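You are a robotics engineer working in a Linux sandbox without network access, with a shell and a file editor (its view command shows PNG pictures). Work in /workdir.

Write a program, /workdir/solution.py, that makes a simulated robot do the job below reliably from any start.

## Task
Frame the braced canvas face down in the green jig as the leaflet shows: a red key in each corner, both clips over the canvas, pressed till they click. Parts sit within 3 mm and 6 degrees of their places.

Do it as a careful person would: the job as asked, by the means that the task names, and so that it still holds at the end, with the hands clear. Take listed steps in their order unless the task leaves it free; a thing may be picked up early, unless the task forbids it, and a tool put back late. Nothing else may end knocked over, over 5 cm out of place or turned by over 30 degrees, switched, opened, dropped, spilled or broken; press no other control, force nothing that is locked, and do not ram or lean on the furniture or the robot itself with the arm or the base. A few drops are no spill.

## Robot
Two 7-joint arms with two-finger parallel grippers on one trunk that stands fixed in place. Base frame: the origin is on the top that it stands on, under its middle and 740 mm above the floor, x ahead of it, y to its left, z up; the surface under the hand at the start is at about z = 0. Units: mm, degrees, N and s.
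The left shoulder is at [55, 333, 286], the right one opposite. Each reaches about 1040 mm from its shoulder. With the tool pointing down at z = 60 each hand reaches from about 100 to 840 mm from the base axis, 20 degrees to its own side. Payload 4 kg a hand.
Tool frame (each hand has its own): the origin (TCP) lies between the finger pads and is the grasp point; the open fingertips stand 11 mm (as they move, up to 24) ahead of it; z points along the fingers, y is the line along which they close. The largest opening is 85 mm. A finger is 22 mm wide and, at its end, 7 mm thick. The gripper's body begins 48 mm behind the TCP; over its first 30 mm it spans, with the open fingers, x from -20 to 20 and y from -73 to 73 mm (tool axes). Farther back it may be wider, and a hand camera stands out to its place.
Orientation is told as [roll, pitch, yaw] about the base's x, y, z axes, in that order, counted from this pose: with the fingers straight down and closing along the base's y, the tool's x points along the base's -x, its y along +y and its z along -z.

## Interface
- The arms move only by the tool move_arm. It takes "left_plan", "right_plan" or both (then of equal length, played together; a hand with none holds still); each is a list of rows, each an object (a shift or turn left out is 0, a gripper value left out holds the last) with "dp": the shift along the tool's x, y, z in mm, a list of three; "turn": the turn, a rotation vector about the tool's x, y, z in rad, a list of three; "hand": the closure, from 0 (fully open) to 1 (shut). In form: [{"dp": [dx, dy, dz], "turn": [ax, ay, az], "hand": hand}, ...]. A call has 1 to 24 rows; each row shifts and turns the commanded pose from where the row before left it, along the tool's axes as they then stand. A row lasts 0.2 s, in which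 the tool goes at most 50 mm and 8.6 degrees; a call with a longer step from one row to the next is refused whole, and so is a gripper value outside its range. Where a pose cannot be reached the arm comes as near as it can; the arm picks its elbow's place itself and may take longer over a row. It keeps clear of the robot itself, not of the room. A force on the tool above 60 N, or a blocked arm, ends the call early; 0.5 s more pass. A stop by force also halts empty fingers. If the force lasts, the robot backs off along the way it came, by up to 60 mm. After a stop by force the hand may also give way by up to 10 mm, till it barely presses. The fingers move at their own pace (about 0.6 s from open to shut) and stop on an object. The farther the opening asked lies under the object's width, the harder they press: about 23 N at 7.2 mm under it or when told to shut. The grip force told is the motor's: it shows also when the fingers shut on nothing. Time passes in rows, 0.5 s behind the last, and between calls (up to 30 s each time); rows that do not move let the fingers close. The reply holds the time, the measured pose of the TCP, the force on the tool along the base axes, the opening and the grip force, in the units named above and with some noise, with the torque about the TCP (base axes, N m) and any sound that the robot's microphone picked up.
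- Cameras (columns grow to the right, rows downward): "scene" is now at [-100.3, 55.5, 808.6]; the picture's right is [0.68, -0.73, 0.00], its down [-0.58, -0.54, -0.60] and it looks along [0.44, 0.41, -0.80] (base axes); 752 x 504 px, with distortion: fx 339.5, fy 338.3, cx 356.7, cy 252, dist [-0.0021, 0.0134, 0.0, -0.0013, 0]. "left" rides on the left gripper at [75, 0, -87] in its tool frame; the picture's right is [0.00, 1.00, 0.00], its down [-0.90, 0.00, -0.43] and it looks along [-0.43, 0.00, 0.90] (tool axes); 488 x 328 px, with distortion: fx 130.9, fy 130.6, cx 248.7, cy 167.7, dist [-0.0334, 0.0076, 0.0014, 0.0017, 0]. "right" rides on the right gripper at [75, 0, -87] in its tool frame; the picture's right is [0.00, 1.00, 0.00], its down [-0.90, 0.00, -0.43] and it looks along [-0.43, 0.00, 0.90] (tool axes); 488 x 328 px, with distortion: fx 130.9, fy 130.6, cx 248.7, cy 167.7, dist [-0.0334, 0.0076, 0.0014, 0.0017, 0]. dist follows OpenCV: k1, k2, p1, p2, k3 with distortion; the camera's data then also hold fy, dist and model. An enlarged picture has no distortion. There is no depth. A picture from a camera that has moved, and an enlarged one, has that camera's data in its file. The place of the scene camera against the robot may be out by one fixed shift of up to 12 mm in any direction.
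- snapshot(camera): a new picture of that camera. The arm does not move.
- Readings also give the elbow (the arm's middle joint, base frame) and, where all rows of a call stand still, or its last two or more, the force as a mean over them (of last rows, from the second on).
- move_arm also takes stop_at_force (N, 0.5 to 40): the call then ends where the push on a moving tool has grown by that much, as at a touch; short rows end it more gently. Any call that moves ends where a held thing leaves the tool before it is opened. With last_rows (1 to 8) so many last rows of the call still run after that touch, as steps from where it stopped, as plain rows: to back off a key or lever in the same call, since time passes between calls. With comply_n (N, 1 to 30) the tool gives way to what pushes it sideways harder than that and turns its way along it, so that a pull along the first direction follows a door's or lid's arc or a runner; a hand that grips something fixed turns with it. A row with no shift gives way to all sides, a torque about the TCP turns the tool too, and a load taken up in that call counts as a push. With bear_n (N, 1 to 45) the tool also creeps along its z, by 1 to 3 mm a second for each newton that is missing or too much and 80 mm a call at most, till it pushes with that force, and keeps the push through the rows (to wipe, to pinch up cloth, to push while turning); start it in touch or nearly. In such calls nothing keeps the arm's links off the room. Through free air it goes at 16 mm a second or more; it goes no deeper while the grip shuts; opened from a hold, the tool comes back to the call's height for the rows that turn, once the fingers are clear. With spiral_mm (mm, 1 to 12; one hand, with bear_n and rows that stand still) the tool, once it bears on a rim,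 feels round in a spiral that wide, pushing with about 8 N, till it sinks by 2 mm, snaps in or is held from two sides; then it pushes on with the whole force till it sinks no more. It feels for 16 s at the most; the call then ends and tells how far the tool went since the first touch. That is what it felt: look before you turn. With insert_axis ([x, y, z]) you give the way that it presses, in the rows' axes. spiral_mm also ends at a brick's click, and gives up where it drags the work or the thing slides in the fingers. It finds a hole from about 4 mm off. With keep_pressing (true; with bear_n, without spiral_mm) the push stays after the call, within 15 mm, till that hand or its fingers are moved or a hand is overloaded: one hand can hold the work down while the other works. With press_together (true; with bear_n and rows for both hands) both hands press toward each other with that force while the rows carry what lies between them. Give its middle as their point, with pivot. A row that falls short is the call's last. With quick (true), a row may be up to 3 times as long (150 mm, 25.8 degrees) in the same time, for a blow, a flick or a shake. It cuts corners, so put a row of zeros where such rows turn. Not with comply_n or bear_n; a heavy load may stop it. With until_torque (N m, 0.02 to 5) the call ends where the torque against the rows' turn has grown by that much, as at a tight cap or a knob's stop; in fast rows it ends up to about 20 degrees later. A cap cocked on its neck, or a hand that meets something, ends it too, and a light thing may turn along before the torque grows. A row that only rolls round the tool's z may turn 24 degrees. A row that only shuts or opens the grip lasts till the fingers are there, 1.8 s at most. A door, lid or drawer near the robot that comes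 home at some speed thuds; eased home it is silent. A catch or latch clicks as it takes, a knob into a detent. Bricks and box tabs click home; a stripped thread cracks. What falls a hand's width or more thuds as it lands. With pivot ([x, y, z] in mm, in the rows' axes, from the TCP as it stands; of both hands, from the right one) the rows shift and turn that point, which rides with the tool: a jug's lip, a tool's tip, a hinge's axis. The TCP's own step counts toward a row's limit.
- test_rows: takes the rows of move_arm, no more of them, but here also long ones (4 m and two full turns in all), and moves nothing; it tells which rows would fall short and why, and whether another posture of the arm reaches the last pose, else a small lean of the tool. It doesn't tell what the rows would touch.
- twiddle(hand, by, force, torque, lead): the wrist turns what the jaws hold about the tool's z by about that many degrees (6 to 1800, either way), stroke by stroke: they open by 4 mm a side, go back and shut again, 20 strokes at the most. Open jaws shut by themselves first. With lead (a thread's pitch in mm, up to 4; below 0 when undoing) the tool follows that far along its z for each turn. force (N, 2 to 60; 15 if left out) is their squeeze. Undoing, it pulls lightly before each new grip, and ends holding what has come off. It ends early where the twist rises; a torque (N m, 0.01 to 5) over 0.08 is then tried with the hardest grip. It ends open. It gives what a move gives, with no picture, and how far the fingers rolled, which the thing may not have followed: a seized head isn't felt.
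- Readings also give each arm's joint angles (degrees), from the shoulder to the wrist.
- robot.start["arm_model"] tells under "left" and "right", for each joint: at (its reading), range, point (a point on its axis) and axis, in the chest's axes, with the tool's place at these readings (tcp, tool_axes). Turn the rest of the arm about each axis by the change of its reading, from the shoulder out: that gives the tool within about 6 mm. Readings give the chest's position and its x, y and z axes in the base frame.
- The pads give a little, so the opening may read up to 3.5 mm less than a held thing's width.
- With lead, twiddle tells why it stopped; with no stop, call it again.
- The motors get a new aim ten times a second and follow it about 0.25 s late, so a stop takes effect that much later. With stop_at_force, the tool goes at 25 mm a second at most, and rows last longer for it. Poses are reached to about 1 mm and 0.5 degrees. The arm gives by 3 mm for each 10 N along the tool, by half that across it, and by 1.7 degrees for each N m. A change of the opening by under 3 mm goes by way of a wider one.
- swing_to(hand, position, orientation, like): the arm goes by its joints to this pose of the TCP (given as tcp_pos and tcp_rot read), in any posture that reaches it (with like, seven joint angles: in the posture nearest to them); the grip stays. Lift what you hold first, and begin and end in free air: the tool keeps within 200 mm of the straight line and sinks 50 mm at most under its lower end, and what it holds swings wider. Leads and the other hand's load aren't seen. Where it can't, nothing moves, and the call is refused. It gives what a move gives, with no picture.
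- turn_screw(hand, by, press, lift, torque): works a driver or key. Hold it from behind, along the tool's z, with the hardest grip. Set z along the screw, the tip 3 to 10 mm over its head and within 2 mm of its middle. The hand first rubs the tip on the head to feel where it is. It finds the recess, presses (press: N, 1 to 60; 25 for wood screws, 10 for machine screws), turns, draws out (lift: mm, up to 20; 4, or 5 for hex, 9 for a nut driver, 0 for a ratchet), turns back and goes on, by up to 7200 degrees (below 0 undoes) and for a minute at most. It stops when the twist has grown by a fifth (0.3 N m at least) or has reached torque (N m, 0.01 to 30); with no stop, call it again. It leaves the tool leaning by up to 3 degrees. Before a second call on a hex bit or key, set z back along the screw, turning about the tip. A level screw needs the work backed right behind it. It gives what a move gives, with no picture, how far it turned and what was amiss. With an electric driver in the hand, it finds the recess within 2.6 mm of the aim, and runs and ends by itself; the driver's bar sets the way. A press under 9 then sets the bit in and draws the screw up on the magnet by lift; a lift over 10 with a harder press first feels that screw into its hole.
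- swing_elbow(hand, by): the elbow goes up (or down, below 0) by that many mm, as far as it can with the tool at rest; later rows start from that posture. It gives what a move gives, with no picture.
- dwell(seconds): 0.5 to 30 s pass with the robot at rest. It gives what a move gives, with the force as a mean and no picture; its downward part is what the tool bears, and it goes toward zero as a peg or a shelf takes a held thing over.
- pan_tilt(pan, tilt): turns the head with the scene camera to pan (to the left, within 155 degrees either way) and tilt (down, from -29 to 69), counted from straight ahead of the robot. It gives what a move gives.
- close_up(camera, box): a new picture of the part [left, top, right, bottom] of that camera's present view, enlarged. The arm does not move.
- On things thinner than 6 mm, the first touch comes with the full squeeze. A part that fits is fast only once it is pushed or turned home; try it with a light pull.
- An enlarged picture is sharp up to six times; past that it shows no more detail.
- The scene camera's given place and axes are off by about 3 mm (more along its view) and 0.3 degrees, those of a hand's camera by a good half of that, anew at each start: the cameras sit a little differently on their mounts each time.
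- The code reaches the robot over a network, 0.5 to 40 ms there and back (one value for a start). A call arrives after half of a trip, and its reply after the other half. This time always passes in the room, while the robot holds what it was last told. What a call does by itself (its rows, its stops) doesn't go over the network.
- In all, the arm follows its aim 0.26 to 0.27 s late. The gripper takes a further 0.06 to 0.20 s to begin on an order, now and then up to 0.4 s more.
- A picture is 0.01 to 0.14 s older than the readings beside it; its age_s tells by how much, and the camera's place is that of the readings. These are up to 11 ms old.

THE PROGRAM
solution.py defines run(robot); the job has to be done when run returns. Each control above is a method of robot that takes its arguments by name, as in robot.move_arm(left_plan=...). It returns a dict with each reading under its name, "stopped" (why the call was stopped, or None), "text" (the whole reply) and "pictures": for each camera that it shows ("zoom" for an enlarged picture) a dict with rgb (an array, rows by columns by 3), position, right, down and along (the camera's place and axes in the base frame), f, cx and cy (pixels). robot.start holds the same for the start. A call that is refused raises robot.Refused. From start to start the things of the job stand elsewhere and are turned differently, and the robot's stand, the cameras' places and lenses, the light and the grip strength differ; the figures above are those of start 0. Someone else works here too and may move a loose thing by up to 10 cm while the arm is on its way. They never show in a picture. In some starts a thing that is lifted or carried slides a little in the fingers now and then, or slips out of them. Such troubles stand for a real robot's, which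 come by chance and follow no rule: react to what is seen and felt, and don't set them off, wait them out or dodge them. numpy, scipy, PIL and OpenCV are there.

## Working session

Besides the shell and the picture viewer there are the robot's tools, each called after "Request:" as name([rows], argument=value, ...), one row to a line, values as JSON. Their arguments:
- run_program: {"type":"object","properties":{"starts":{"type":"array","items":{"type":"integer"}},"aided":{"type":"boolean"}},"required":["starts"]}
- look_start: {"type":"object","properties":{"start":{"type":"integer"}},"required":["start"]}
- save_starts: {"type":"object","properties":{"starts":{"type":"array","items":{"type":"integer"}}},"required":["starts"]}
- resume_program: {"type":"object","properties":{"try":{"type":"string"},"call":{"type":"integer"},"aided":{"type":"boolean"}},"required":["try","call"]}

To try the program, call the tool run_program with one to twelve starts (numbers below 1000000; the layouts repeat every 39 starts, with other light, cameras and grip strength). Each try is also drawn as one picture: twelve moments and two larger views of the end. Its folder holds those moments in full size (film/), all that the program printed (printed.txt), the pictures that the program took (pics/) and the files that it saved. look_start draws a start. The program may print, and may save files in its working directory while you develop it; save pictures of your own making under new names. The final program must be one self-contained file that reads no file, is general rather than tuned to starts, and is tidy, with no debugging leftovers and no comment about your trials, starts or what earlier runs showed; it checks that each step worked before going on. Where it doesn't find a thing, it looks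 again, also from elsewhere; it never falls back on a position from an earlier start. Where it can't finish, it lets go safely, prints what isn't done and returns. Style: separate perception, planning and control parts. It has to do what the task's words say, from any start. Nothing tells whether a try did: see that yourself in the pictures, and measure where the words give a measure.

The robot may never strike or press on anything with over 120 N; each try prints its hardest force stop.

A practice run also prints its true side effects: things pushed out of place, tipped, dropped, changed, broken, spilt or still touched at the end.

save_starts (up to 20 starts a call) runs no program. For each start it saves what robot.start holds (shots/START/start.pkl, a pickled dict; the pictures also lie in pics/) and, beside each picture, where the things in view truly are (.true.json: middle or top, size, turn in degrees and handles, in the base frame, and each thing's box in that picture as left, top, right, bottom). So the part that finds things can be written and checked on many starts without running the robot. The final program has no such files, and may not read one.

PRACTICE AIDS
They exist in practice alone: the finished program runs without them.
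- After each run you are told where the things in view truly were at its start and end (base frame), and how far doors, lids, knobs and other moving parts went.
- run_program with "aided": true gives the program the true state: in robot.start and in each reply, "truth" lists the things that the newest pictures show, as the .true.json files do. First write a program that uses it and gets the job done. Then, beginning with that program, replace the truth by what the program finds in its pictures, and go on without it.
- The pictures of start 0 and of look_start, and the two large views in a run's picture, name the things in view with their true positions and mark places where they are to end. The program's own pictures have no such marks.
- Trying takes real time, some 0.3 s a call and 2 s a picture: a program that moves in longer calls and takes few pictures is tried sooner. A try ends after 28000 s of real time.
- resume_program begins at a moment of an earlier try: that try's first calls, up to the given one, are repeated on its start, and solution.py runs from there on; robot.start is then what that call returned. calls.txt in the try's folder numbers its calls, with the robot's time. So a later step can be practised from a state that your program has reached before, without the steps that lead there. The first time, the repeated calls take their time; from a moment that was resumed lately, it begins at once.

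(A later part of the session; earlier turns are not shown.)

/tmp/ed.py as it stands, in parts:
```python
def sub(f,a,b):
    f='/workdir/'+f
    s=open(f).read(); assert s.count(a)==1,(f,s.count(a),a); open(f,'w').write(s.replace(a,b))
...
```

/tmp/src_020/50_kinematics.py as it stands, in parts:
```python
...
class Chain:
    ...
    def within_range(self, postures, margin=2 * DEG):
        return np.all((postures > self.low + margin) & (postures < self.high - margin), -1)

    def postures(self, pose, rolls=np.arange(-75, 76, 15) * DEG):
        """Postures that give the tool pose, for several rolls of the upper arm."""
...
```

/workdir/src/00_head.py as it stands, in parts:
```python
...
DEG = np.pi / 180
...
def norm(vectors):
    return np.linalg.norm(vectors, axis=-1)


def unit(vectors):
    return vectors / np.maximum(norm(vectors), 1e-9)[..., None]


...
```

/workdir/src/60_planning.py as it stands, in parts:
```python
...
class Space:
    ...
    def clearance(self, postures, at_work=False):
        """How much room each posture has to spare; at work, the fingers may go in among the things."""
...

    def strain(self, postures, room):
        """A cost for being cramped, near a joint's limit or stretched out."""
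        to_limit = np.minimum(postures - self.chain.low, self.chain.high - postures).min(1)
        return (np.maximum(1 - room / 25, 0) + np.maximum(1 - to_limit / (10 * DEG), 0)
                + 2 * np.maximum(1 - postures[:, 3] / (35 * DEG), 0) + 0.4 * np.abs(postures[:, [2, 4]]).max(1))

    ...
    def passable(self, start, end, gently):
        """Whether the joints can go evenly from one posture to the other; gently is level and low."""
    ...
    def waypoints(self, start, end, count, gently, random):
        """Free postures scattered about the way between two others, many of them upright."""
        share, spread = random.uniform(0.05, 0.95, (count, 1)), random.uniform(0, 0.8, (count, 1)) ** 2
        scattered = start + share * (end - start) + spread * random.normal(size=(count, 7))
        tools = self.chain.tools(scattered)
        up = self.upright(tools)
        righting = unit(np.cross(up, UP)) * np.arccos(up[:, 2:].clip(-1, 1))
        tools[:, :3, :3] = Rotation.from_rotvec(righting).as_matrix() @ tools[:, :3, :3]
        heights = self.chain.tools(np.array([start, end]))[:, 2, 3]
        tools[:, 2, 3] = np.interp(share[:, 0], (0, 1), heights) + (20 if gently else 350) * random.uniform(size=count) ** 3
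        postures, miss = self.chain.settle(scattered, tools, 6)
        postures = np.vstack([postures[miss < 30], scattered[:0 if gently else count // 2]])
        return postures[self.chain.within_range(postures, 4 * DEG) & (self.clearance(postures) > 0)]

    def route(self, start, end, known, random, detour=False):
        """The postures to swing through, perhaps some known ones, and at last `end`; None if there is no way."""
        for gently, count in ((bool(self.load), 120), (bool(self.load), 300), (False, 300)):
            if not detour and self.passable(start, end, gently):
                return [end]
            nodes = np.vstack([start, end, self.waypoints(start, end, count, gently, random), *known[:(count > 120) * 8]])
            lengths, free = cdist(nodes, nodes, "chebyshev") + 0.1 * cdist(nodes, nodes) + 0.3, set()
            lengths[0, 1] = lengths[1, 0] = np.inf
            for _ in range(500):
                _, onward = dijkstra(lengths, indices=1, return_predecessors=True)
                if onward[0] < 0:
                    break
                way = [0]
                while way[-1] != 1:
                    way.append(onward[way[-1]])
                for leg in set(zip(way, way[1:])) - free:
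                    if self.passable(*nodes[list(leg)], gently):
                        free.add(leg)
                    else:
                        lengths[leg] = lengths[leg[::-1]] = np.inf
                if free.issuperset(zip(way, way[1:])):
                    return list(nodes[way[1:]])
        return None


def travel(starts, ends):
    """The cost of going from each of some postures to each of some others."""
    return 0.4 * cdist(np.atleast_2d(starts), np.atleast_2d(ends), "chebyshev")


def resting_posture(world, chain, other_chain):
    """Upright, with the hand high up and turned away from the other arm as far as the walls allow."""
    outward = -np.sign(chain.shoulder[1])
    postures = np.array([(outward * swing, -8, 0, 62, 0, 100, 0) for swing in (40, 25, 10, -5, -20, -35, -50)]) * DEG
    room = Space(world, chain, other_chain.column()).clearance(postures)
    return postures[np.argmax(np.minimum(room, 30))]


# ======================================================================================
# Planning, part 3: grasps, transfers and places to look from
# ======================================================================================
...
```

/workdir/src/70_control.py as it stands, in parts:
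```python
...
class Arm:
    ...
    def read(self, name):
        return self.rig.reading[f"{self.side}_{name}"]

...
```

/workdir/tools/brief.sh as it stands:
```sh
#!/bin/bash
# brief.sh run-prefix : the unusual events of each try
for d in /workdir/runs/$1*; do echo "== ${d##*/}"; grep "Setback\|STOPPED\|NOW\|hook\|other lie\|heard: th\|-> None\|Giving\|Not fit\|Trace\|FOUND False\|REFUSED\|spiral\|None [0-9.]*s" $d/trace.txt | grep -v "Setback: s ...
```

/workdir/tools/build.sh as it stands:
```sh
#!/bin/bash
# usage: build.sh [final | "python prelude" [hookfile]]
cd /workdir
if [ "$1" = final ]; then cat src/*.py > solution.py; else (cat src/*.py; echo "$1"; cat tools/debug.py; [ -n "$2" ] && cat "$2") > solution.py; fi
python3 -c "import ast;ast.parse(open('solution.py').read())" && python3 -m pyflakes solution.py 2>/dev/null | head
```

```bash
cd /workdir; cat > /tmp/e1.py <<'E'
exec(open('/tmp/ed.py').read())
between('src/60_planning.py','    def route(self, start, end, known, random, detour=False):','def travel(starts, ends):','''    def route(self, start, end, known, random, detour=False):
        """The postures to swing through, perhaps some known ones, and at last `end`; None if there is no way."""
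        for gently, count, known_count in ((bool(self.load), 120, 0), (bool(self.load), 300, 8), (False, 300, 8)):
            if not detour and self.passable(start, end, gently):
                return [end]
            between = self.waypoints(start, end, count, gently, random)
            way = self.shortest_way(np.vstack([start, end, between, *known[:known_count]]), gently)
            if way:
                return way
        return self.explore(start, end, random)

    def shortest_way(self, nodes, gently):
        """The way from the first of some postures to the second, through at least one of the others."""
        lengths, free = cdist(nodes, nodes, "chebyshev") + 0.1 * cdist(nodes, nodes) + 0.3, set()
        lengths[0, 1] = lengths[1, 0] = np.inf
        for _ in range(500):
            _, onward = dijkstra(lengths, indices=1, return_predecessors=True)
            if onward[0] < 0:
                break
            way = [0]
            while way[-1] != 1:
                way.append(onward[way[-1]])
            for leg in set(zip(way, way[1:])) - free:
                if self.passable(*nodes[list(leg)], gently):
                    free.add(leg)
                else:
                    lengths[leg] = lengths[leg[::-1]] = np.inf
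            if free.issuperset(zip(way, way[1:])):
                return list(nodes[way[1:]])
        return None

    def explore(self, start, end, random):
        """Finds a way through a tight spot by growing trees of short swings from both ends till they meet."""
        trees = [[start]], [[end]]
        for turn in range(3000):
            own, other = trees[turn % 2], trees[1 - turn % 2]
            target = start + random.uniform() * (end - start) + random.normal(0, 0.9, 7)
            branch = own[norm(np.array([way[-1] for way in own]) - target).argmin()]
            step = branch[-1] + random.uniform(0.1, 0.8) * unit(target - branch[-1])
            if self.is_free(step) and self.passable(branch[-1], step, False):
                own.append(branch + [step])
                back = other[norm(np.array([way[-1] for way in other]) - step).argmin()]
                if self.passable(step, back[-1], False):
                    way = own[-1] + back[::-1]
                    return self.shortened(way[::-1] if turn % 2 else way)
        return None

    def shortened(self, way):
        """Those postures after the first of a free way that cannot be skipped."""
        if len(way) == 1:
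            return []
        last = max(i for i in range(1, len(way)) if i == 1 or self.passable(way[0], way[i], False))
        return [way[last]] + self.shortened(way[last:])


''')
sub('src/60_planning.py','''        return postures[self.chain.within_range(postures, 4 * DEG) & (self.clearance(postures) > 0)]
''','''        return postures[self.is_free(postures)]
''')
sub('src/60_planning.py','''    def strain(self, postures, room):''','''    def is_free(self, postures):
        return self.chain.within_range(postures, 4 * DEG) & (self.clearance(postures) > 0)

    def strain(self, postures, room):''')
E
cat /tmp/ed.py; python3 /tmp/e1.py; grep -n "def travel" -B6 -A3 src/60_planning.py; timeout 300 python3 tools/plan_all.py 3
```

```text
def sub(f,a,b):
    f='/workdir/'+f
    s=open(f).read(); assert s.count(a)==1,(f,s.count(a),a); open(f,'w').write(s.replace(a,b))
def between(f,a,b,new):
    f='/workdir/'+f
    s=open(f).read(); i=s.index(a); j=s.index(b,i+1) if b else len(s); open(f,'w').write(s[:i]+new+s[j:])
160-        if len(way) == 1:
161-            return []
162-        last = max(i for i in range(1, len(way)) if i == 1 or self.passable(way[0], way[i], False))
163-        return [way[last]] + self.shortened(way[last:])
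164-
165-
166:def travel(starts, ends):
167-    """The cost of going from each of some postures to each of some others."""
168-    return 0.4 * cdist(np.atleast_2d(starts), np.atleast_2d(ends), "chebyshev")
169-
layout 3 jig [295.   0.] -90 11
  park [('1/7s', -25), ('1/7s', 40)]
   short moulding [ 380. -173.] left -> None [ 120. -140.] lean 0 gc 5.0 cost 5.6  1/3s 1/1s t 15.1
   key [ 60. 405.] left -> None [  9. 384.] lean 60 gc 5.0 cost 7.9  5/12s[6.3] DRAG t 10.3
   key [  9. 384.] left -> 3 [ 213. -107.] lean 36 gc 3.7 cost 9.3  5/21s 6/12s[2.9] t 0.4
  total 51 s
```

```bash
cd /workdir; tools/build.sh "LIMIT=1400"; cat tools/debug.py | head -120; (timeout 1500 python3 tools/stress.py 100 125 > /tmp/st0.txt 2>&1 &); (timeout 1500 python3 tools/stress.py 125 150 > /tmp/st1.txt 2>&1 &)
```

```text
# ---------------- development wrapper (never part of the final program) ----------------
import sys, pickle, time as _time, traceback
np.set_printoptions(suppress=True,precision=1,linewidth=200)
LOG=[]; _T0=_time.time(); _JOB=[None]
_OUT=open('trace.txt','w')
_print=print
_N=[0]
_NAME={s:k+('' if i==0 else str(i)) for k,l in LIES.items() for i,s in enumerate(l)}
def _p(*a):
    t='[%4.0f|%3d]'%(_JOB[0].rig.reading['time'],_N[0])
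    _print(t,*a,file=_OUT,flush=True)
    if a[0].startswith(('END','Trace','Not','Giving','The ','REFUSED')): _print(t,*[str(x)[-700:] for x in a])
print=_p
def _xy(P): return '(%.1f %.1f %.1f|%.1f%s)'%(P[0,3],P[1,3],P[2,3],yaw_of(P)/DEG,' t%.0f'%(np.arccos(P[2,2])/DEG) if P[2,2]<0.9999 else '')
def _d(P): return '(%.1f %.1f %.1f|%.1f %.1f %.1f)'%(*P[:3,3],*(turn_of(P)/DEG))
def _wrap(cls,name,after=None,before=None):
    f=getattr(cls,name) if cls else globals()[name]
    def g(*a,**k):
        s=before(*a,**k) if before else None
        r=f(*a,**k)
        if after: after(r,s,*a,**k)
        return r
    if cls: setattr(cls,name,g)
    else: globals()[name]=g
_call0=Rig.call
def _call(rig,control,**k):
    try: r=_call0(rig,control,**k)
    except NoWay as e:
        _p('REFUSED',str(e)); _p('  from',[a.posture/DEG for a in rig.arms],{n:np.array(v) for n,v in k.items() if 'plan' not in n}); raise
    _N[0]+=1
    if r.get('stopped') and 'as much as was asked' not in r['stopped']: _p('STOPPED',control,r['stopped'][:110],[place_of(a.pose) for a in rig.arms if a.pose[2,3]<500])
    if 'spiral_mm' in k: _p('  spiral',r['text'][:300].replace('\n',' | '))
    m=re.search(r'heard:.*',r.get('text',''))
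    if m: _p('   ',m.group(0))
    return r
Rig.call=_call
def _zoom(v,s,cam,*a,**k):
    occ=[('B',o.centres,np.array(o.radii)) if isinstance(o,Balls) else ('S',o.corners,o.planes) for o in v.occluders]
    arm=getattr(cam,'arm',None); v.idx=len(LOG)
    LOG.append(dict(png=cv2.imencode('.png',v.rgb)[1],f=v.focal,c=v.centre,pose=v.pose,occ=occ,cam=cam.name,n=_N[0],tool=arm.pose if arm else None,
        parts=[(_NAME[p.shape],p.pose,p.place) for p in cam.world.parts],jig=cam.world.jig,leaflet=cam.world.leaflet,b=(cam.world.left,cam.world.back,cam.world.front),load=(_NAME[arm.load.part.shape],arm.load.in_tool) if arm and arm.load else None))
_wrap(Camera,'zoom',_zoom)
def _ix(views): return [v.idx for v in views] if len(views)<5 else '%d..%d'%(views[0].idx,views[-1].idx)
_wrap(Watcher,'survey_room',lambda r,s,w:_p('room',_xy(w.world.jig),'leaf',_xy(w.world.leaflet),w.world.left,w.world.back,w.world.front,'dz %.1f'%w.head.correction[2,3]))
_wrap(None,'fit_mount',lambda r,s,sh,P,views,o:_p('mount',_d(r[0]),'score %.2f'%r[1].score,'jig',_xy(r[1].pose),_ix(views)))
_fits=[]
_wrap(None,'locate',lambda r,s,*a,**k:_fits.append(r))
def _sc(f): return '%.2f:'%f.score+' '.join('%.2f'%d for d in f.detail_scores)
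def _rec(r,s,shapes,pose,views,*a,**k):
    if views:
        f=max(_fits,key=lambda f:merit(f)+0.03*(f.shape is shapes[0]))
        _p('  rec',_NAME[f.shape],'OK' if r else 'NO',_xy(f.pose),'d',_xy(inverse(pose)@f.pose),_sc(f),'alt '+' '.join('%.2f'%g.score for g in _fits if g is not f) if len(_fits)>1 else '',_ix(views))
_wrap(None,'recognise',_rec,lambda *a,**k:_fits.clear())
_wrap(None,'shows_key',lambda r,s,P,views:_p('  key seen',r,_ix(views)))
_wrap(None,'fit_in_hand',lambda r,s,load,tool,views:_p('  inhand',_NAME[load.part.shape],_sc(r),_d(rigid(apply(inverse(tool),place_of(r.pose))-place_of(load.in_tool),turn_of(inverse(tool)@r.pose@inverse(load.in_tool)))),_ix(views)))
_wrap(Planner,'transfer',lambda r,s,pl,parts,st:_p('PLAN',_NAME[parts[0].shape],r and '%s %s -> %s %s lean %.0f gc %.1f open %.0f cost %.1f'%(r.side,_xy(r.part.pose),r.goal.place,_xy(r.goal.pose),np.degrees(np.arcsin(r.grasp.tool[2,0])),r.grasp.cost,r.grasp.opening,r.cost),'%.1fs'%(_time.process_time()-s)),lambda *a:_time.process_time())
_wrap(Arm,'grip',lambda r,s,arm:arm.opening>3 and _p('  grip %.1f F %.0f'%(r,arm.read('grasp_force')),'err',place_of(arm.pose)-place_of(arm.aim)))
def _low(r,s,job,arm,pose,*a,**k): _p('  lower left %.1f'%r,'part-seat',_d(inverse(pose)@arm.pose@arm.load.in_tool),'F',np.array(arm.read('contact_force')))
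_wrap(Hands,'lower',_low); _wrap(Hands,'feel_in',_low)
_wrap(Hands,'poise',lambda r,s,*a:r or _p('  poise touched'))
_wrap(Hands,'drag',lambda r,s,h,arm,part,t,g:_p('  dragged to',_xy(part.pose)))
_wrap(Hands,'press',lambda r,s,job,arm,*a:_p('  press %.1f'%r,'F',np.array(arm.read('contact_force'))))
def _frame(r,s,w,*a,**k): _p('  frame',' '.join(_xy(inverse(w.world.nominal(p.kind,p.place))@p.pose) for p in w.world.fitted('long moulding','short moulding')),_ix(r))
_wrap(Watcher,'measure_frame',_frame)
_wrap(Job,'check',lambda r,s,job,part:_p('FITTED',part.kind,part.place,_xy(inverse(job.world.nominal(part.kind,part.place))@part.pose),len(LOG)-1))
_wrap(Watcher,'search',lambda r,s,w,*a,**k:_p('FOUND',r,len(w.world.parts),'cpu %.0f'%(_time.process_time()-s)),lambda *a,**k:_time.process_time())
_wrap(Mover,'go_to_see',lambda r,s,m,pt,d,**k:_p('see',np.atleast_2d(pt).mean(0),len(pt),r and r.side,len(LOG)))
_wrap(Space,'route',lambda r,s,*a,**k:(r is None or len(r)>2 or _time.process_time()-s>2) and _p('  route',r and len(r),'%.1fs'%(_time.process_time()-s)),lambda *a,**k:_time.process_time())
class _Stop(Exception): pass
_STOP=globals().get('STOP_AFTER'); _LIMIT=globals().get('LIMIT',1500)
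_Job=Job
class Job(_Job):
    def __init__(self,robot): _JOB[0]=self; super().__init__(robot)
    def advance(self):
        if _STOP and _STOP in ('survey',self.world.next_kind()) or self.rig.reading['time']>_LIMIT: raise _Stop()
        return super().advance()
if 'HOOK' in globals(): exec(HOOK)
_run=run
def run(robot):
    try: _run(robot)
    except _Stop: pass
    except Exception: _p('Trace',traceback.format_exc())
    job=_JOB[0]
    _p('END real %.0f cpu %.0f pics %d'%(_time.time()-_T0,_time.process_time(),len(LOG)),'fitted',len(job.world.fitted(*PLACES)))
    pickle.dump(dict(log=LOG,final=[(_NAME[p.shape],p.pose,p.place) for p in job.world.parts],jig=job.world.jig),open('log.pkl','wb'))
```

Request:
run_program(starts=[42,44,58,156,157,158,163,164,165,167,168,170])

```text
start 42: the program ran to its end; ended at 709 s after 330 calls; force stops 0; side effects: none; picture: runs/027_start42/film.png
truly, at the start (base frame, mm): long frame moulding middle [302.0, 198.0, 15.0], turned -14.0 degrees; butterfly key middle [266.0, 489.0, 8.0], turned 46.0 degrees; short frame moulding middle [380.0, -176.0, 11.0], turned -178.0 degrees; long frame moulding middle [300.0, 283.0, 15.0], turned 0.0 degrees; butterfly key middle [135.0, 87.0, 8.0], turned 164.0 degrees; short frame moulding middle [321.0, -249.0, 11.0], turned -174.0 degrees; butterfly key middle [297.0, 408.0, 8.0], turned 65.0 degrees; braced canvas middle [326.0, -420.0, 8.0], turned 9.0 degrees; canvas clip middle [135.0, 341.0, 8.0], turned -154.0 degrees; canvas clip middle [377.0, 434.0, 8.0], turned 20.0 degrees; picture frame leaflet middle [605.0, -46.0, 133.0], turned -88.0 degrees
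truly, at the end (base frame, mm): long frame moulding middle [217.0, 1.0, 27.0], turned -90.0 degrees; butterfly key middle [377.0, 107.0, 26.0], turned -45.0 degrees; short frame moulding middle [295.0, -103.0, 23.0], turned 0.0 degrees; butterfly key middle [60.0, 405.0, 8.0], turned 47.0 degrees; long frame moulding middle [374.0, 0.0, 27.0], turned 90.0 degrees; butterfly key middle [214.0, -106.0, 26.0], turned 135.0 degrees; short frame moulding middle [295.0, 104.0, 23.0], turned 180.0 degrees; butterfly key middle [213.0, 108.0, 26.0], turned 44.0 degrees; braced canvas middle [326.0, -420.0, 8.0], turned 9.0 degrees; canvas clip middle [135.0, 341.0, 8.0], turned -154.0 degrees; canvas clip middle [377.0, 434.0, 8.0], turned 20.0 degrees
to was refused: it found no way there; nothing moved
[ 552|262] REFUSED swing_to was refused: it found no way there; nothing moved
[ 553|263] REFUSED swing_to was refused: it found no way there; nothing moved
[ 553|263] REFUSED swing_to was refused: it found no way there; nothing moved
[ 567|264] REFUSED swing_to was refused: it found no way there; nothing moved
[ 568|265] REFUSED swing_to was refused: it found no way there; nothing moved
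[ 568|265] REFUSED swing_to was refused: it found no way there; nothing moved
[ 582|266] REFUSED swing_to was refused: it found no way there; nothing moved
[ 583|267] REFUSED swing_to was refused: it found no way there; nothing moved
[ 583|267] REFUSED swing_to was refused: it found no way there; nothing moved
[ 597|268] REFUSED swing_to was refused: it found no way there; nothing moved
[ 598|269] REFUSED swing_to was refused: it found no way there; nothing moved
[ 598|269] REFUSED swing_to was refused: it found no way there; nothing moved
[ 615|270] REFUSED swing_to was refused: it found no way there; nothing moved
[ 616|271] REFUSED swing_to was refused: it found no way there; nothing moved
[ 616|271] REFUSED swing_to was refused: it found no way there; nothing moved
[ 632|272] REFUSED swing_to was refused: it found no way there; nothing moved
[ 633|273] REFUSED swing_to was refused: it found no way there; nothing moved
[ 633|273] REFUSED swing_to was refused: it found no way there; nothing moved
[ 648|274] REFUSED swing_to was refused: it found no way there; nothing moved
[ 649|275] REFUSED swing_to was refused: it found no way there; nothing moved
[ 649|275] REFUSED swing_to was refused: it found no way there; nothing moved
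[ 664|276] REFUSED swing_to was refused: it found no way there; nothing moved
[ 665|277] REFUSED swing_to was refused: it found no way there; nothing moved
[ 665|277] REFUSED swing_to was refused: it found no way there; nothing moved
[ 680|278] REFUSED swing_to was refused: it found no way there; nothing moved
[ 681|279] REFUSED swing_to was refused: it found no way there; nothing moved
[ 681|279] REFUSED swing_to was refused: it found no way there; nothing moved
[ 693|280] REFUSED swing_to was refused: it found no way there; nothing moved
[ 694|281] REFUSED swing_to was refused: it found no way there; nothing moved
[ 694|281] Giving up: swing_to was refused: it found no way there; nothing moved
[ 709|285] Not fitted: 1 x key, 1 x canvas, 2 x clip
[ 709|285] END real 1427 cpu 359 pics 102 fitted 7

start 44: the program ran to its end; ended at 563 s after 350 calls; force stops 0; side effects: none; picture: runs/027_start44/film.png
truly, at the start (base frame, mm): long frame moulding middle [365.0, 487.0, 15.0], turned 0.0 degrees; short frame moulding middle [257.0, 107.0, 11.0], turned -1.0 degrees; butterfly key middle [310.0, 808.0, 8.0], turned -139.0 degrees; long frame moulding middle [306.0, 620.0, 15.0], turned -160.0 degrees; butterfly key middle [94.0, 604.0, 8.0], turned 168.0 degrees; short frame moulding middle [203.0, 19.0, 11.0], turned -174.0 degrees; butterfly key middle [140.0, 733.0, 8.0], turned 58.0 degrees; braced canvas middle [325.0, -121.0, 8.0], turned 6.0 degrees; canvas clip middle [76.0, 440.0, 8.0], turned -31.0 degrees; canvas clip middle [191.0, 749.0, 8.0], turned 159.0 degrees; picture frame leaflet middle [560.0, 218.0, 133.0], turned -87.0 degrees; square pot rim middle [230.0, -263.0, 9.0], turned -90.0 degrees
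truly, at the end (base frame, mm): long frame moulding middle [217.0, 301.0, 27.0], turned -90.0 degrees; butterfly key middle [377.0, 407.0, 26.0], turned -45.0 degrees; short frame moulding middle [296.0, 196.0, 23.0], turned 0.0 degrees; butterfly key middle [214.0, 408.0, 26.0], turned -136.0 degrees; long frame moulding middle [374.0, 300.0, 27.0], turned 90.0 degrees; butterfly key middle [213.0, 194.0, 26.0], turned 137.0 degrees; short frame moulding middle [296.0, 404.0, 23.0], turned 180.0 degrees; butterfly key middle [377.0, 192.0, 26.0], turned -135.0 degrees; braced canvas middle [295.0, 299.0, 26.0], turned 90.0 degrees; canvas clip middle [228.0, 301.0, 42.0], turned -90.0 degrees; canvas clip middle [363.0, 300.0, 42.0], turned 90.0 degrees
[ 562|350] The frame is finished.
[ 562|350] END real 1074 cpu 141 pics 153 fitted 11

start 58: the program ran to its end; ended at 557 s after 333 calls; force stops 0; side effects: none; picture: runs/027_start58/film.png
truly, at the start (base frame, mm): long frame moulding middle [295.0, 111.0, 15.0], turned 1.0 degrees; butterfly key middle [280.0, 60.0, 8.0], turned -148.0 degrees; short frame moulding middle [385.0, -312.0, 11.0], turned 179.0 degrees; butterfly key middle [68.0, 179.0, 8.0], turned -111.0 degrees; long frame moulding middle [244.0, 186.0, 15.0], turned -3.0 degrees; butterfly key middle [193.0, 400.0, 8.0], turned 157.0 degrees; short frame moulding middle [326.0, -381.0, 11.0], turned 180.0 degrees; butterfly key middle [176.0, 267.0, 8.0], turned -178.0 degrees; braced canvas middle [307.0, -507.0, 8.0], turned 170.0 degrees; canvas clip middle [117.0, -14.0, 8.0], turned 62.0 degrees; canvas clip middle [461.0, 306.0, 8.0], turned -33.0 degrees; picture frame leaflet middle [609.0,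 -30.0, 133.0], turned -88.0 degrees; grooved post middle [264.0, -769.0, 79.0], turned 180.0 degrees; square pot rim middle [230.0, -663.0, 9.0], turned -90.0 degrees; grooved post middle [206.0, -769.0, 79.0], turned 180.0 degrees; grooved post middle [264.0, -827.0, 79.0], turned 180.0 degrees
truly, at the end (base frame, mm): long frame moulding middle [216.0, -100.0, 27.0], turned -90.0 degrees; butterfly key middle [213.0, -207.0, 26.0], turned 135.0 degrees; short frame moulding middle [295.0, 4.0, 23.0], turned 180.0 degrees; butterfly key middle [213.0, 8.0, 26.0], turned -135.0 degrees; long frame moulding middle [372.0, -100.0, 27.0], turned 90.0 degrees; butterfly key middle [375.0, -207.0, 26.0], turned 45.0 degrees; short frame moulding middle [294.0, -204.0, 23.0], turned 0.0 degrees; butterfly key middle [376.0, 7.0, 26.0], turned 135.0 degrees; braced canvas middle [294.0, -99.0, 26.0], turned -90.0 degrees; canvas clip middle [361.0, -100.0, 42.0], turned 90.0 degrees; canvas clip middle [227.0, -100.0, 42.0], turned -90.0 degrees
[ 557|333] The frame is finished.
[ 557|333] END real 1019 cpu 108 pics 132 fitted 11

start 156: the program ran to its end; ended at 8 s after 10 calls; force stops 0; side effects: none; picture: runs/027_start156/film.png
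truly, at the start (base frame, mm): long frame moulding middle [237.0, 597.0, 15.0], turned -11.0 degrees; butterfly key middle [480.0, 654.0, 8.0], turned 114.0 degrees; short frame moulding middle [171.0, 206.0, 11.0], turned 172.0 degrees; butterfly key middle [322.0, 883.0, 8.0], turned -179.0 degrees; long frame moulding middle [503.0, 825.0, 15.0], turned -118.0 degrees; butterfly key middle [522.0, 615.0, 8.0], turned 102.0 degrees; short frame moulding middle [312.0, 133.0, 11.0], turned 179.0 degrees; butterfly key middle [454.0, 591.0, 8.0], turned -89.0 degrees; braced canvas middle [307.0, -17.0, 8.0], turned 165.0 degrees; canvas clip middle [339.0, 764.0, 8.0], turned 146.0 degrees; canvas clip middle [128.0, 690.0, 8.0], turned 46.0 degrees; picture frame leaflet middle [605.0, 367.0, 133.0], turned -88.0 degrees; square pot rim middle [230.0, -163.0, 9.0], turned -90.0 degrees; grooved post middle [264.0, -269.0, 79.0], turned 180.0 degrees; grooved post middle [206.0, -269.0, 79.0], turned 180.0 degrees; grooved post middle [264.0, -327.0, 79.0], turned 180.0 degrees
truly, at the end (base frame, mm): long frame moulding middle [237.0, 597.0, 15.0], turned -11.0 degrees; butterfly key middle [480.0, 654.0, 8.0], turned 114.0 degrees; short frame moulding middle [171.0, 206.0, 11.0], turned 172.0 degrees; butterfly key middle [322.0, 883.0, 8.0], turned -179.0 degrees; long frame moulding middle [503.0, 825.0, 15.0], turned -118.0 degrees; butterfly key middle [522.0, 615.0, 8.0], turned 102.0 degrees; short frame moulding middle [312.0, 133.0, 11.0], turned 179.0 degrees; butterfly key middle [454.0, 591.0, 8.0], turned -89.0 degrees; braced canvas middle [307.0, -17.0, 8.0], turned 165.0 degrees; canvas clip middle [339.0, 764.0, 8.0], turned 146.0 degrees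; canvas clip middle [128.0, 690.0, 8.0], turned 46.0 degrees; picture frame leaflet middle [605.0, 367.0, 133.0], turned -88.0 degrees; square pot rim middle [230.0, -163.0, 9.0], turned -90.0 degrees; grooved post middle [264.0, -269.0, 79.0], turned 180.0 degrees; grooved post middle [206.0, -269.0, 79.0], turned 180.0 degrees; grooved post middle [264.0, -327.0, 79.0], turned 180.0 degrees
[   7| 10] Giving up: the jig is not in sight
[   7| 10] Not fitted: 2 x long moulding, 2 x short moulding, 4 x key, 1 x canvas, 2 x clip
[   7| 10] END real 37 cpu 5 pics 7 fitted 0

start 157: the program ran to its end; ended at 498 s after 310 calls; force stops 0; side effects: none; picture: runs/027_start157/film.png
truly, at the start (base frame, mm): long frame moulding middle [332.0, 108.0, 15.0], turned 170.0 degrees; butterfly key middle [429.0, 323.0, 8.0], turned 14.0 degrees; short frame moulding middle [122.0, -72.0, 11.0], turned 101.0 degrees; butterfly key middle [162.0, 102.0, 8.0], turned 146.0 degrees; long frame moulding middle [316.0, 232.0, 15.0], turned 7.0 degrees; butterfly key middle [268.0, 366.0, 8.0], turned 55.0 degrees; short frame moulding middle [319.0, -301.0, 11.0], turned -39.0 degrees; butterfly key middle [158.0, 63.0, 8.0], turned -47.0 degrees; braced canvas middle [202.0, -521.0, 8.0], turned -8.0 degrees; canvas clip middle [218.0, 351.0, 8.0], turned 144.0 degrees; canvas clip middle [325.0, 404.0, 8.0], turned -76.0 degrees; picture frame leaflet middle [574.0, -92.0, 133.0], turned -90.0 degrees
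truly, at the end (base frame, mm): long frame moulding middle [374.0, -101.0, 27.0], turned 90.0 degrees; butterfly key middle [214.0, -207.0, 26.0], turned -45.0 degrees; short frame moulding middle [295.0, 4.0, 23.0], turned -180.0 degrees; butterfly key middle [377.0, 7.0, 26.0], turned 133.0 degrees; long frame moulding middle [217.0, -100.0, 27.0], turned -90.0 degrees; butterfly key middle [213.0, 7.0, 26.0], turned 45.0 degrees; short frame moulding middle [296.0, -204.0, 23.0], turned 0.0 degrees; butterfly key middle [377.0, -208.0, 26.0], turned 45.0 degrees; braced canvas middle [295.0, -100.0, 26.0], turned 90.0 degrees; canvas clip middle [363.0, -101.0, 42.0], turned 90.0 degrees; canvas clip middle [228.0, -100.0, 42.0], turned -91.0 degrees
[ 498|310] The frame is finished.
[ 498|310] END real 975 cpu 102 pics 131 fitted 11

start 158: the program ran to its end; ended at 563 s after 355 calls; force stops 0; side effects: none; picture: runs/027_start158/film.png
truly, at the start (base frame, mm): long frame moulding middle [311.0, 500.0, 15.0], turned 2.0 degrees; butterfly key middle [511.0, 729.0, 8.0], turned -85.0 degrees; short frame moulding middle [154.0, 140.0, 11.0], turned 143.0 degrees; butterfly key middle [379.0, 606.0, 8.0], turned 24.0 degrees; long frame moulding middle [106.0, 612.0, 15.0], turned 166.0 degrees; butterfly key middle [132.0, 517.0, 8.0], turned -126.0 degrees; short frame moulding middle [275.0, 16.0, 11.0], turned 180.0 degrees; butterfly key middle [320.0, 793.0, 8.0], turned 57.0 degrees; braced canvas middle [259.0, -100.0, 8.0], turned -9.0 degrees; canvas clip middle [482.0, 575.0, 8.0], turned -170.0 degrees; canvas clip middle [277.0, 654.0, 8.0], turned 62.0 degrees; picture frame leaflet middle [563.0, 298.0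, 133.0], turned -93.0 degrees; square pot rim middle [230.0, -263.0, 9.0], turned -90.0 degrees
truly, at the end (base frame, mm): long frame moulding middle [217.0, 300.0, 27.0], turned -90.0 degrees; butterfly key middle [377.0, 192.0, 26.0], turned -135.0 degrees; short frame moulding middle [296.0, 404.0, 23.0], turned -180.0 degrees; butterfly key middle [378.0, 407.0, 26.0], turned -48.0 degrees; long frame moulding middle [374.0, 299.0, 27.0], turned 90.0 degrees; butterfly key middle [213.0, 193.0, 26.0], turned 135.0 degrees; short frame moulding middle [295.0, 196.0, 23.0], turned 0.0 degrees; butterfly key middle [214.0, 407.0, 26.0], turned 43.0 degrees; braced canvas middle [296.0, 300.0, 26.0], turned 90.0 degrees; canvas clip middle [228.0, 300.0, 42.0], turned -90.0 degrees; canvas clip middle [363.0, 299.0, 42.0], turned 90.0 degrees
[ 563|355] The frame is finished.
[ 563|355] END real 1092 cpu 141 pics 147 fitted 11

start 163: the program ran to its end; ended at 488 s after 308 calls; force stops 0; side effects: none; picture: runs/027_start163/film.png
truly, at the start (base frame, mm): long frame moulding middle [266.0, 95.0, 15.0], turned 1.0 degrees; butterfly key middle [275.0, 329.0, 8.0], turned 109.0 degrees; short frame moulding middle [235.0, -294.0, 11.0], turned -177.0 degrees; butterfly key middle [89.0, 167.0, 8.0], turned -104.0 degrees; long frame moulding middle [308.0, 192.0, 15.0], turned -2.0 degrees; butterfly key middle [195.0, 268.0, 8.0], turned 89.0 degrees; short frame moulding middle [362.0, -390.0, 11.0], turned -7.0 degrees; butterfly key middle [353.0, 280.0, 8.0], turned -146.0 degrees; braced canvas middle [238.0, -517.0, 8.0], turned 4.0 degrees; canvas clip middle [12.0, 179.0, 8.0], turned -30.0 degrees; canvas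 clip middle [438.0, 269.0, 8.0], turned 27.0 degrees; picture frame leaflet middle [587.0, -25.0, 133.0], turned -86.0 degrees; square pot rim middle [230.0, -663.0, 9.0], turned -90.0 degrees; grooved post middle [264.0, -769.0, 79.0], turned 180.0 degrees; grooved post middle [206.0, -769.0, 79.0], turned 180.0 degrees
truly, at the end (base frame, mm): long frame moulding middle [373.0, -101.0, 27.0], turned 90.0 degrees; butterfly key middle [376.0, -208.0, 26.0], turned 44.0 degrees; short frame moulding middle [295.0, -204.0, 23.0], turned 0.0 degrees; long frame moulding middle [216.0, -101.0, 27.0], turned -90.0 degrees; butterfly key middle [213.0, -208.0, 26.0], turned 135.0 degrees; short frame moulding middle [295.0, 4.0, 23.0], turned -180.0 degrees; butterfly key middle [376.0, 7.0, 26.0], turned 135.0 degrees; braced canvas middle [293.0, -100.0, 26.0], turned 90.0 degrees; canvas clip middle [227.0, -100.0, 42.0], turned -89.0 degrees; canvas clip middle [362.0, -100.0, 42.0], turned 90.0 degrees
[ 488|308] The frame is finished.
[ 488|308] END real 908 cpu 83 pics 128 fitted 11

start 164: the program ran to its end; ended at 522 s after 325 calls; force stops 0; side effects: none; picture: runs/027_start164/film.png
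truly, at the start (base frame, mm): long frame moulding middle [300.0, 105.0, 15.0], turned 0.0 degrees; butterfly key middle [433.0, 236.0, 8.0], turned 127.0 degrees; short frame moulding middle [277.0, -293.0, 11.0], turned -173.0 degrees; butterfly key middle [442.0, 339.0, 8.0], turned 159.0 degrees; long frame moulding middle [240.0, 209.0, 15.0], turned 0.0 degrees; butterfly key middle [129.0, 281.0, 8.0], turned 30.0 degrees; short frame moulding middle [372.0, -386.0, 11.0], turned 180.0 degrees; butterfly key middle [319.0, 55.0, 8.0], turned 176.0 degrees; braced canvas middle [218.0, -523.0, 8.0], turned -1.0 degrees; canvas clip middle [224.0, 352.0, 8.0], turned 0.0 degrees; canvas clip middle [286.0, 361.0, 8.0], turned 6.0 degrees; picture frame leaflet middle [572.0, -49.0, 133.0], turned -94.0 degrees
truly, at the end (base frame, mm): long frame moulding middle [374.0, -100.0, 27.0], turned 90.0 degrees; butterfly key middle [377.0, 7.0, 26.0], turned 135.0 degrees; short frame moulding middle [295.0, -204.0, 23.0], turned 0.0 degrees; butterfly key middle [214.0, 8.0, 26.0], turned 45.0 degrees; long frame moulding middle [217.0, -99.0, 27.0], turned -90.0 degrees; butterfly key middle [214.0, -207.0, 26.0], turned 134.0 degrees; short frame moulding middle [296.0, 4.0, 23.0], turned 180.0 degrees; butterfly key middle [377.0, -208.0, 26.0], turned -135.0 degrees; braced canvas middle [296.0, -100.0, 26.0], turned 90.0 degrees; canvas clip middle [228.0, -99.0, 42.0], turned -90.0 degrees; canvas clip middle [363.0, -100.0, 42.0], turned 89.0 degrees
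[ 522|325] The frame is finished.
[ 522|325] END real 958 cpu 89 pics 134 fitted 11

start 165: the program ran to its end; ended at 468 s after 294 calls; force stops 0; side effects: none; picture: runs/027_start165/film.png
truly, at the start (base frame, mm): long frame moulding middle [194.0, 81.0, 15.0], turned 7.0 degrees; butterfly key middle [404.0, 71.0, 8.0], turned 176.0 degrees; short frame moulding middle [306.0, -280.0, 11.0], turned -4.0 degrees; butterfly key middle [94.0, 181.0, 8.0], turned 6.0 degrees; long frame moulding middle [282.0, 167.0, 15.0], turned -1.0 degrees; butterfly key middle [455.0, 253.0, 8.0], turned 57.0 degrees; short frame moulding middle [266.0, -382.0, 11.0], turned -180.0 degrees; butterfly key middle [415.0, 309.0, 8.0], turned 83.0 degrees; braced canvas middle [293.0, -506.0, 8.0], turned 173.0 degrees; canvas clip middle [-9.0, 137.0, 8.0], turned 88.0 degrees; canvas clip middle [241.0, 268.0, 8.0], turned -54.0 degrees; picture frame leaflet middle [565.0, -26.0, 133.0], turned -89.0 degrees; square pot rim middle [230.0, -663.0, 9.0], turned -90.0 degrees; grooved post middle [264.0, -769.0, 79.0], turned 180.0 degrees
truly, at the end (base frame, mm): long frame moulding middle [374.0, -101.0, 27.0], turned 90.0 degrees; butterfly key middle [213.0, 8.0, 26.0], turned -135.0 degrees; short frame moulding middle [295.0, -205.0, 23.0], turned 0.0 degrees; butterfly key middle [377.0, 7.0, 26.0], turned -46.0 degrees; long frame moulding middle [216.0, -100.0, 27.0], turned -90.0 degrees; butterfly key middle [213.0, -207.0, 26.0], turned -45.0 degrees; short frame moulding middle [295.0, 4.0, 23.0], turned 180.0 degrees; butterfly key middle [377.0, -208.0, 26.0], turned 45.0 degrees; braced canvas middle [294.0, -101.0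, 26.0], turned -89.0 degrees; canvas clip middle [363.0, -101.0, 42.0], turned 90.0 degrees; canvas clip middle [227.0, -100.0, 42.0], turned -90.0 degrees
[ 468|294] The frame is finished.
[ 468|294] END real 846 cpu 80 pics 121 fitted 11

start 167: the program ran to its end; ended at 981 s after 459 calls; force stops 0; side effects: none; picture: runs/027_start167/film.png
truly, at the start (base frame, mm): long frame moulding middle [301.0, 105.0, 15.0], turned 173.0 degrees; butterfly key middle [214.0, 377.0, 8.0], turned -57.0 degrees; short frame moulding middle [267.0, -277.0, 11.0], turned 179.0 degrees; butterfly key middle [96.0, 128.0, 8.0], turned 114.0 degrees; long frame moulding middle [324.0, 231.0, 15.0], turned -12.0 degrees; butterfly key middle [440.0, -10.0, 8.0], turned -115.0 degrees; short frame moulding middle [265.0, -345.0, 11.0], turned -180.0 degrees; butterfly key middle [352.0, 329.0, 8.0], turned 131.0 degrees; braced canvas middle [324.0, -510.0, 8.0], turned 173.0 degrees; canvas clip middle [259.0, 434.0, 8.0], turned -72.0 degrees; canvas clip middle [161.0, 343.0, 8.0], turned 135.0 degrees; picture frame leaflet middle [579.0, 5.0, 133.0], turned -95.0 degrees; square pot rim middle [230.0, -663.0, 9.0], turned -90.0 degrees
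truly, at the end (base frame, mm): long frame moulding middle [373.0, -99.0, 27.0], turned 90.0 degrees; butterfly key middle [377.0, -207.0, 26.0], turned -135.0 degrees; short frame moulding middle [294.0, -203.0, 23.0], turned 0.0 degrees; butterfly key middle [213.0, 8.0, 26.0], turned 44.0 degrees; long frame moulding middle [216.0, -99.0, 27.0], turned -90.0 degrees; butterfly key middle [213.0, -207.0, 26.0], turned 135.0 degrees; short frame moulding middle [295.0, 4.0, 23.0], turned 180.0 degrees; butterfly key middle [377.0, 8.0, 26.0], turned 135.0 degrees; braced canvas middle [294.0, -99.0, 26.0], turned -90.0 degrees; canvas clip middle [227.0, -99.0, 42.0], turned -92.0 degrees; canvas clip middle [362.0, -99.0, 42.0], turned 90.0 degrees
[ 982|459] The frame is finished.
[ 982|459] END real 1905 cpu 435 pics 228 fitted 11

start 168: the program ran to its end; ended at 472 s after 302 calls; force stops 0; side effects: none; picture: runs/027_start168/film.png
truly, at the start (base frame, mm): long frame moulding middle [224.0, 491.0, 15.0], turned -4.0 degrees; butterfly key middle [165.0, 741.0, 8.0], turned 165.0 degrees; short frame moulding middle [288.0, 86.0, 11.0], turned -178.0 degrees; butterfly key middle [115.0, 759.0, 8.0], turned -19.0 degrees; long frame moulding middle [297.0, 597.0, 15.0], turned -5.0 degrees; butterfly key middle [439.0, 679.0, 8.0], turned -139.0 degrees; short frame moulding middle [275.0, 17.0, 11.0], turned -180.0 degrees; butterfly key middle [55.0, 648.0, 8.0], turned 94.0 degrees; braced canvas middle [217.0, -110.0, 8.0], turned 88.0 degrees; canvas clip middle [431.0, 728.0, 8.0], turned 87.0 degrees; canvas clip middle [342.0, 800.0, 8.0], turned 136.0 degrees; picture frame leaflet middle [578.0, 375.0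, 133.0], turned -83.0 degrees
truly, at the end (base frame, mm): long frame moulding middle [216.0, 299.0, 27.0], turned -90.0 degrees; butterfly key middle [377.0, 193.0, 26.0], turned 45.0 degrees; short frame moulding middle [295.0, 404.0, 23.0], turned -180.0 degrees; butterfly key middle [213.0, 192.0, 26.0], turned 135.0 degrees; long frame moulding middle [373.0, 300.0, 27.0], turned 90.0 degrees; butterfly key middle [377.0, 407.0, 26.0], turned 135.0 degrees; short frame moulding middle [295.0, 196.0, 23.0], turned 0.0 degrees; butterfly key middle [213.0, 406.0, 26.0], turned 45.0 degrees; braced canvas middle [294.0, 299.0, 26.0], turned 90.0 degrees; canvas clip middle [362.0, 300.0, 42.0], turned 90.0 degrees; canvas clip middle [227.0, 299.0, 42.0], turned -90.0 degrees
[ 472|302] The frame is finished.
[ 472|302] END real 927 cpu 100 pics 126 fitted 11

start 170: the program ran to its end; ended at 609 s after 370 calls; force stops 0; side effects: none; picture: runs/027_start170/film.png
truly, at the start (base frame, mm): long frame moulding middle [324.0, 595.0, 15.0], turned 7.0 degrees; butterfly key middle [520.0, 791.0, 8.0], turned -93.0 degrees; short frame moulding middle [372.0, 178.0, 11.0], turned -179.0 degrees; butterfly key middle [95.0, 605.0, 8.0], turned -47.0 degrees; long frame moulding middle [324.0, 684.0, 15.0], turned -4.0 degrees; butterfly key middle [431.0, 757.0, 8.0], turned -140.0 degrees; short frame moulding middle [221.0, 110.0, 11.0], turned 176.0 degrees; butterfly key middle [452.0, 441.0, 8.0], turned -163.0 degrees; braced canvas middle [305.0, -14.0, 8.0], turned 6.0 degrees; canvas clip middle [364.0, 876.0, 8.0], turned -160.0 degrees; canvas clip middle [39.0, 463.0, 8.0], turned -147.0 degrees; square pot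 rim middle [230.0, -163.0, 9.0], turned -90.0 degrees; grooved post middle [264.0, -269.0, 79.0], turned 180.0 degrees; grooved post middle [206.0, -269.0, 79.0], turned 180.0 degrees
truly, at the end (base frame, mm): long frame moulding middle [374.0, 401.0, 27.0], turned 90.0 degrees; butterfly key middle [214.0, 293.0, 26.0], turned 135.0 degrees; short frame moulding middle [296.0, 504.0, 23.0], turned -180.0 degrees; butterfly key middle [377.0, 293.0, 26.0], turned -135.0 degrees; long frame moulding middle [217.0, 400.0, 27.0], turned -90.0 degrees; butterfly key middle [377.0, 508.0, 26.0], turned 135.0 degrees; short frame moulding middle [296.0, 296.0, 23.0], turned 0.0 degrees; braced canvas middle [296.0, 401.0, 26.0], turned 90.0 degrees; canvas clip middle [363.0, 400.0, 42.0], turned 91.0 degrees; canvas clip middle [228.0, 400.0, 42.0], turned -89.0 degrees
[ 609|370] The frame is finished.
[ 609|370] END real 1162 cpu 142 pics 165 fitted 11
```

```bash
cd /workdir; cat runs/027_start156/trace.txt; ls runs/027_start156/pics | head; tools/brief.sh 027 | awk '/== 027_start42/{s=1;next} /^==/{s=0} !s' | head -90; cat /tmp/st0.txt /tmp/st1.txt | grep -c .;  cat /tmp/st0.txt /tmp/st1.txt | grep "FAIL\|NOROUTE\|CRASH"
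```

```text
[   7| 10] Giving up: the jig is not in sight
[   7| 10] Not fitted: 2 x long moulding, 2 x short moulding, 4 x key, 1 x canvas, 2 x clip
[   7| 10] END real 37 cpu 5 pics 7 fitted 0
000_left.json
000_left.png
000_right.json
000_right.png
000_scene.json
000_scene.png
001_zoom.json
001_zoom.png
003_zoom.json
003_zoom.png
== 027_start156
[   7| 10] Giving up: the jig is not in sight
[   7| 10] Not fitted: 2 x long m, 2 x short m, 4 x key, 1 x canvas, 2 x clip
== 027_start157
[ 395|254] STOPPED move_arm stopped in row 1 (right hand): it sank and bears again, or is held from two sides[array([ 299.4, -100.4,   48.1])]
[ 395|254]   spiral time: 395 | left_tcp_pos: [389.7, 300.1, 609.0] | left_tcp_rot: [-0.1, 25.8, 175.1] | left_contact_force: [0.0, -0.5, 0.2] | left_
== 027_start158
[ 262|166] STOPPED swing_to stopped (left hand): the held thing left the tool [array([414.1, 591.8, 107.8])]
[ 420|281] PLAN clip left (481 586 0|-169.3) -> None (398 -0 0|44.8) lean 0 gc 1.2
[ 505|319] STOPPED swing_to stopped (right hand): the held thing left the tool [array([215.6, 302.2, 108.7])]
== 027_start163
== 027_start164
[ 345|213] PLAN key right (318 55 0|-5.4) -> None (363 108 0|-0.1) lean -12 gc 5.2
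== 027_start165
== 027_start167
[ 107| 52] FOUND False 9 cpu 35
[ 399|239] Setback: a key did not go into its place
[ 708|359] FOUND False 10 cpu 183
[ 806|386] Setback: a clip is not where it was seen
[ 858|406] FOUND False 10 cpu 33
== 027_start168
== 027_start170
[ 110| 55] FOUND False 10 cpu 53
[ 538|326] PLAN clip left (33 472 0|-146.6) -> None (402 616 0|-134.8) lean 24 gc 2.0
== 027_start44
[ 116| 73] PLAN long m left (365 482 0|-0.5) -> None (79 160 0|-135.2) lean 12 gc 3.5
[ 227|131] Setback: the fingers came down on something at a short m
[ 230|136] Setback: a short m is not where it was seen
== 027_start58
[ 282|184] PLAN key left (194 400 0|-22.5) -> None (443 87 0|-90.3) lean -24 gc 4.5
[ 360|218] PLAN key right (279 59 0|32.5) -> None (363 127 0|44.7) lean 36 gc 8.2
44
135 | [ 295. -100.] | 99s | FAIL noplan long moulding [(337, 427, -171)] open [0]
143 | [347. 217.] | 80s | FAIL noplan key [(708, 249, -93)] open [3]
```

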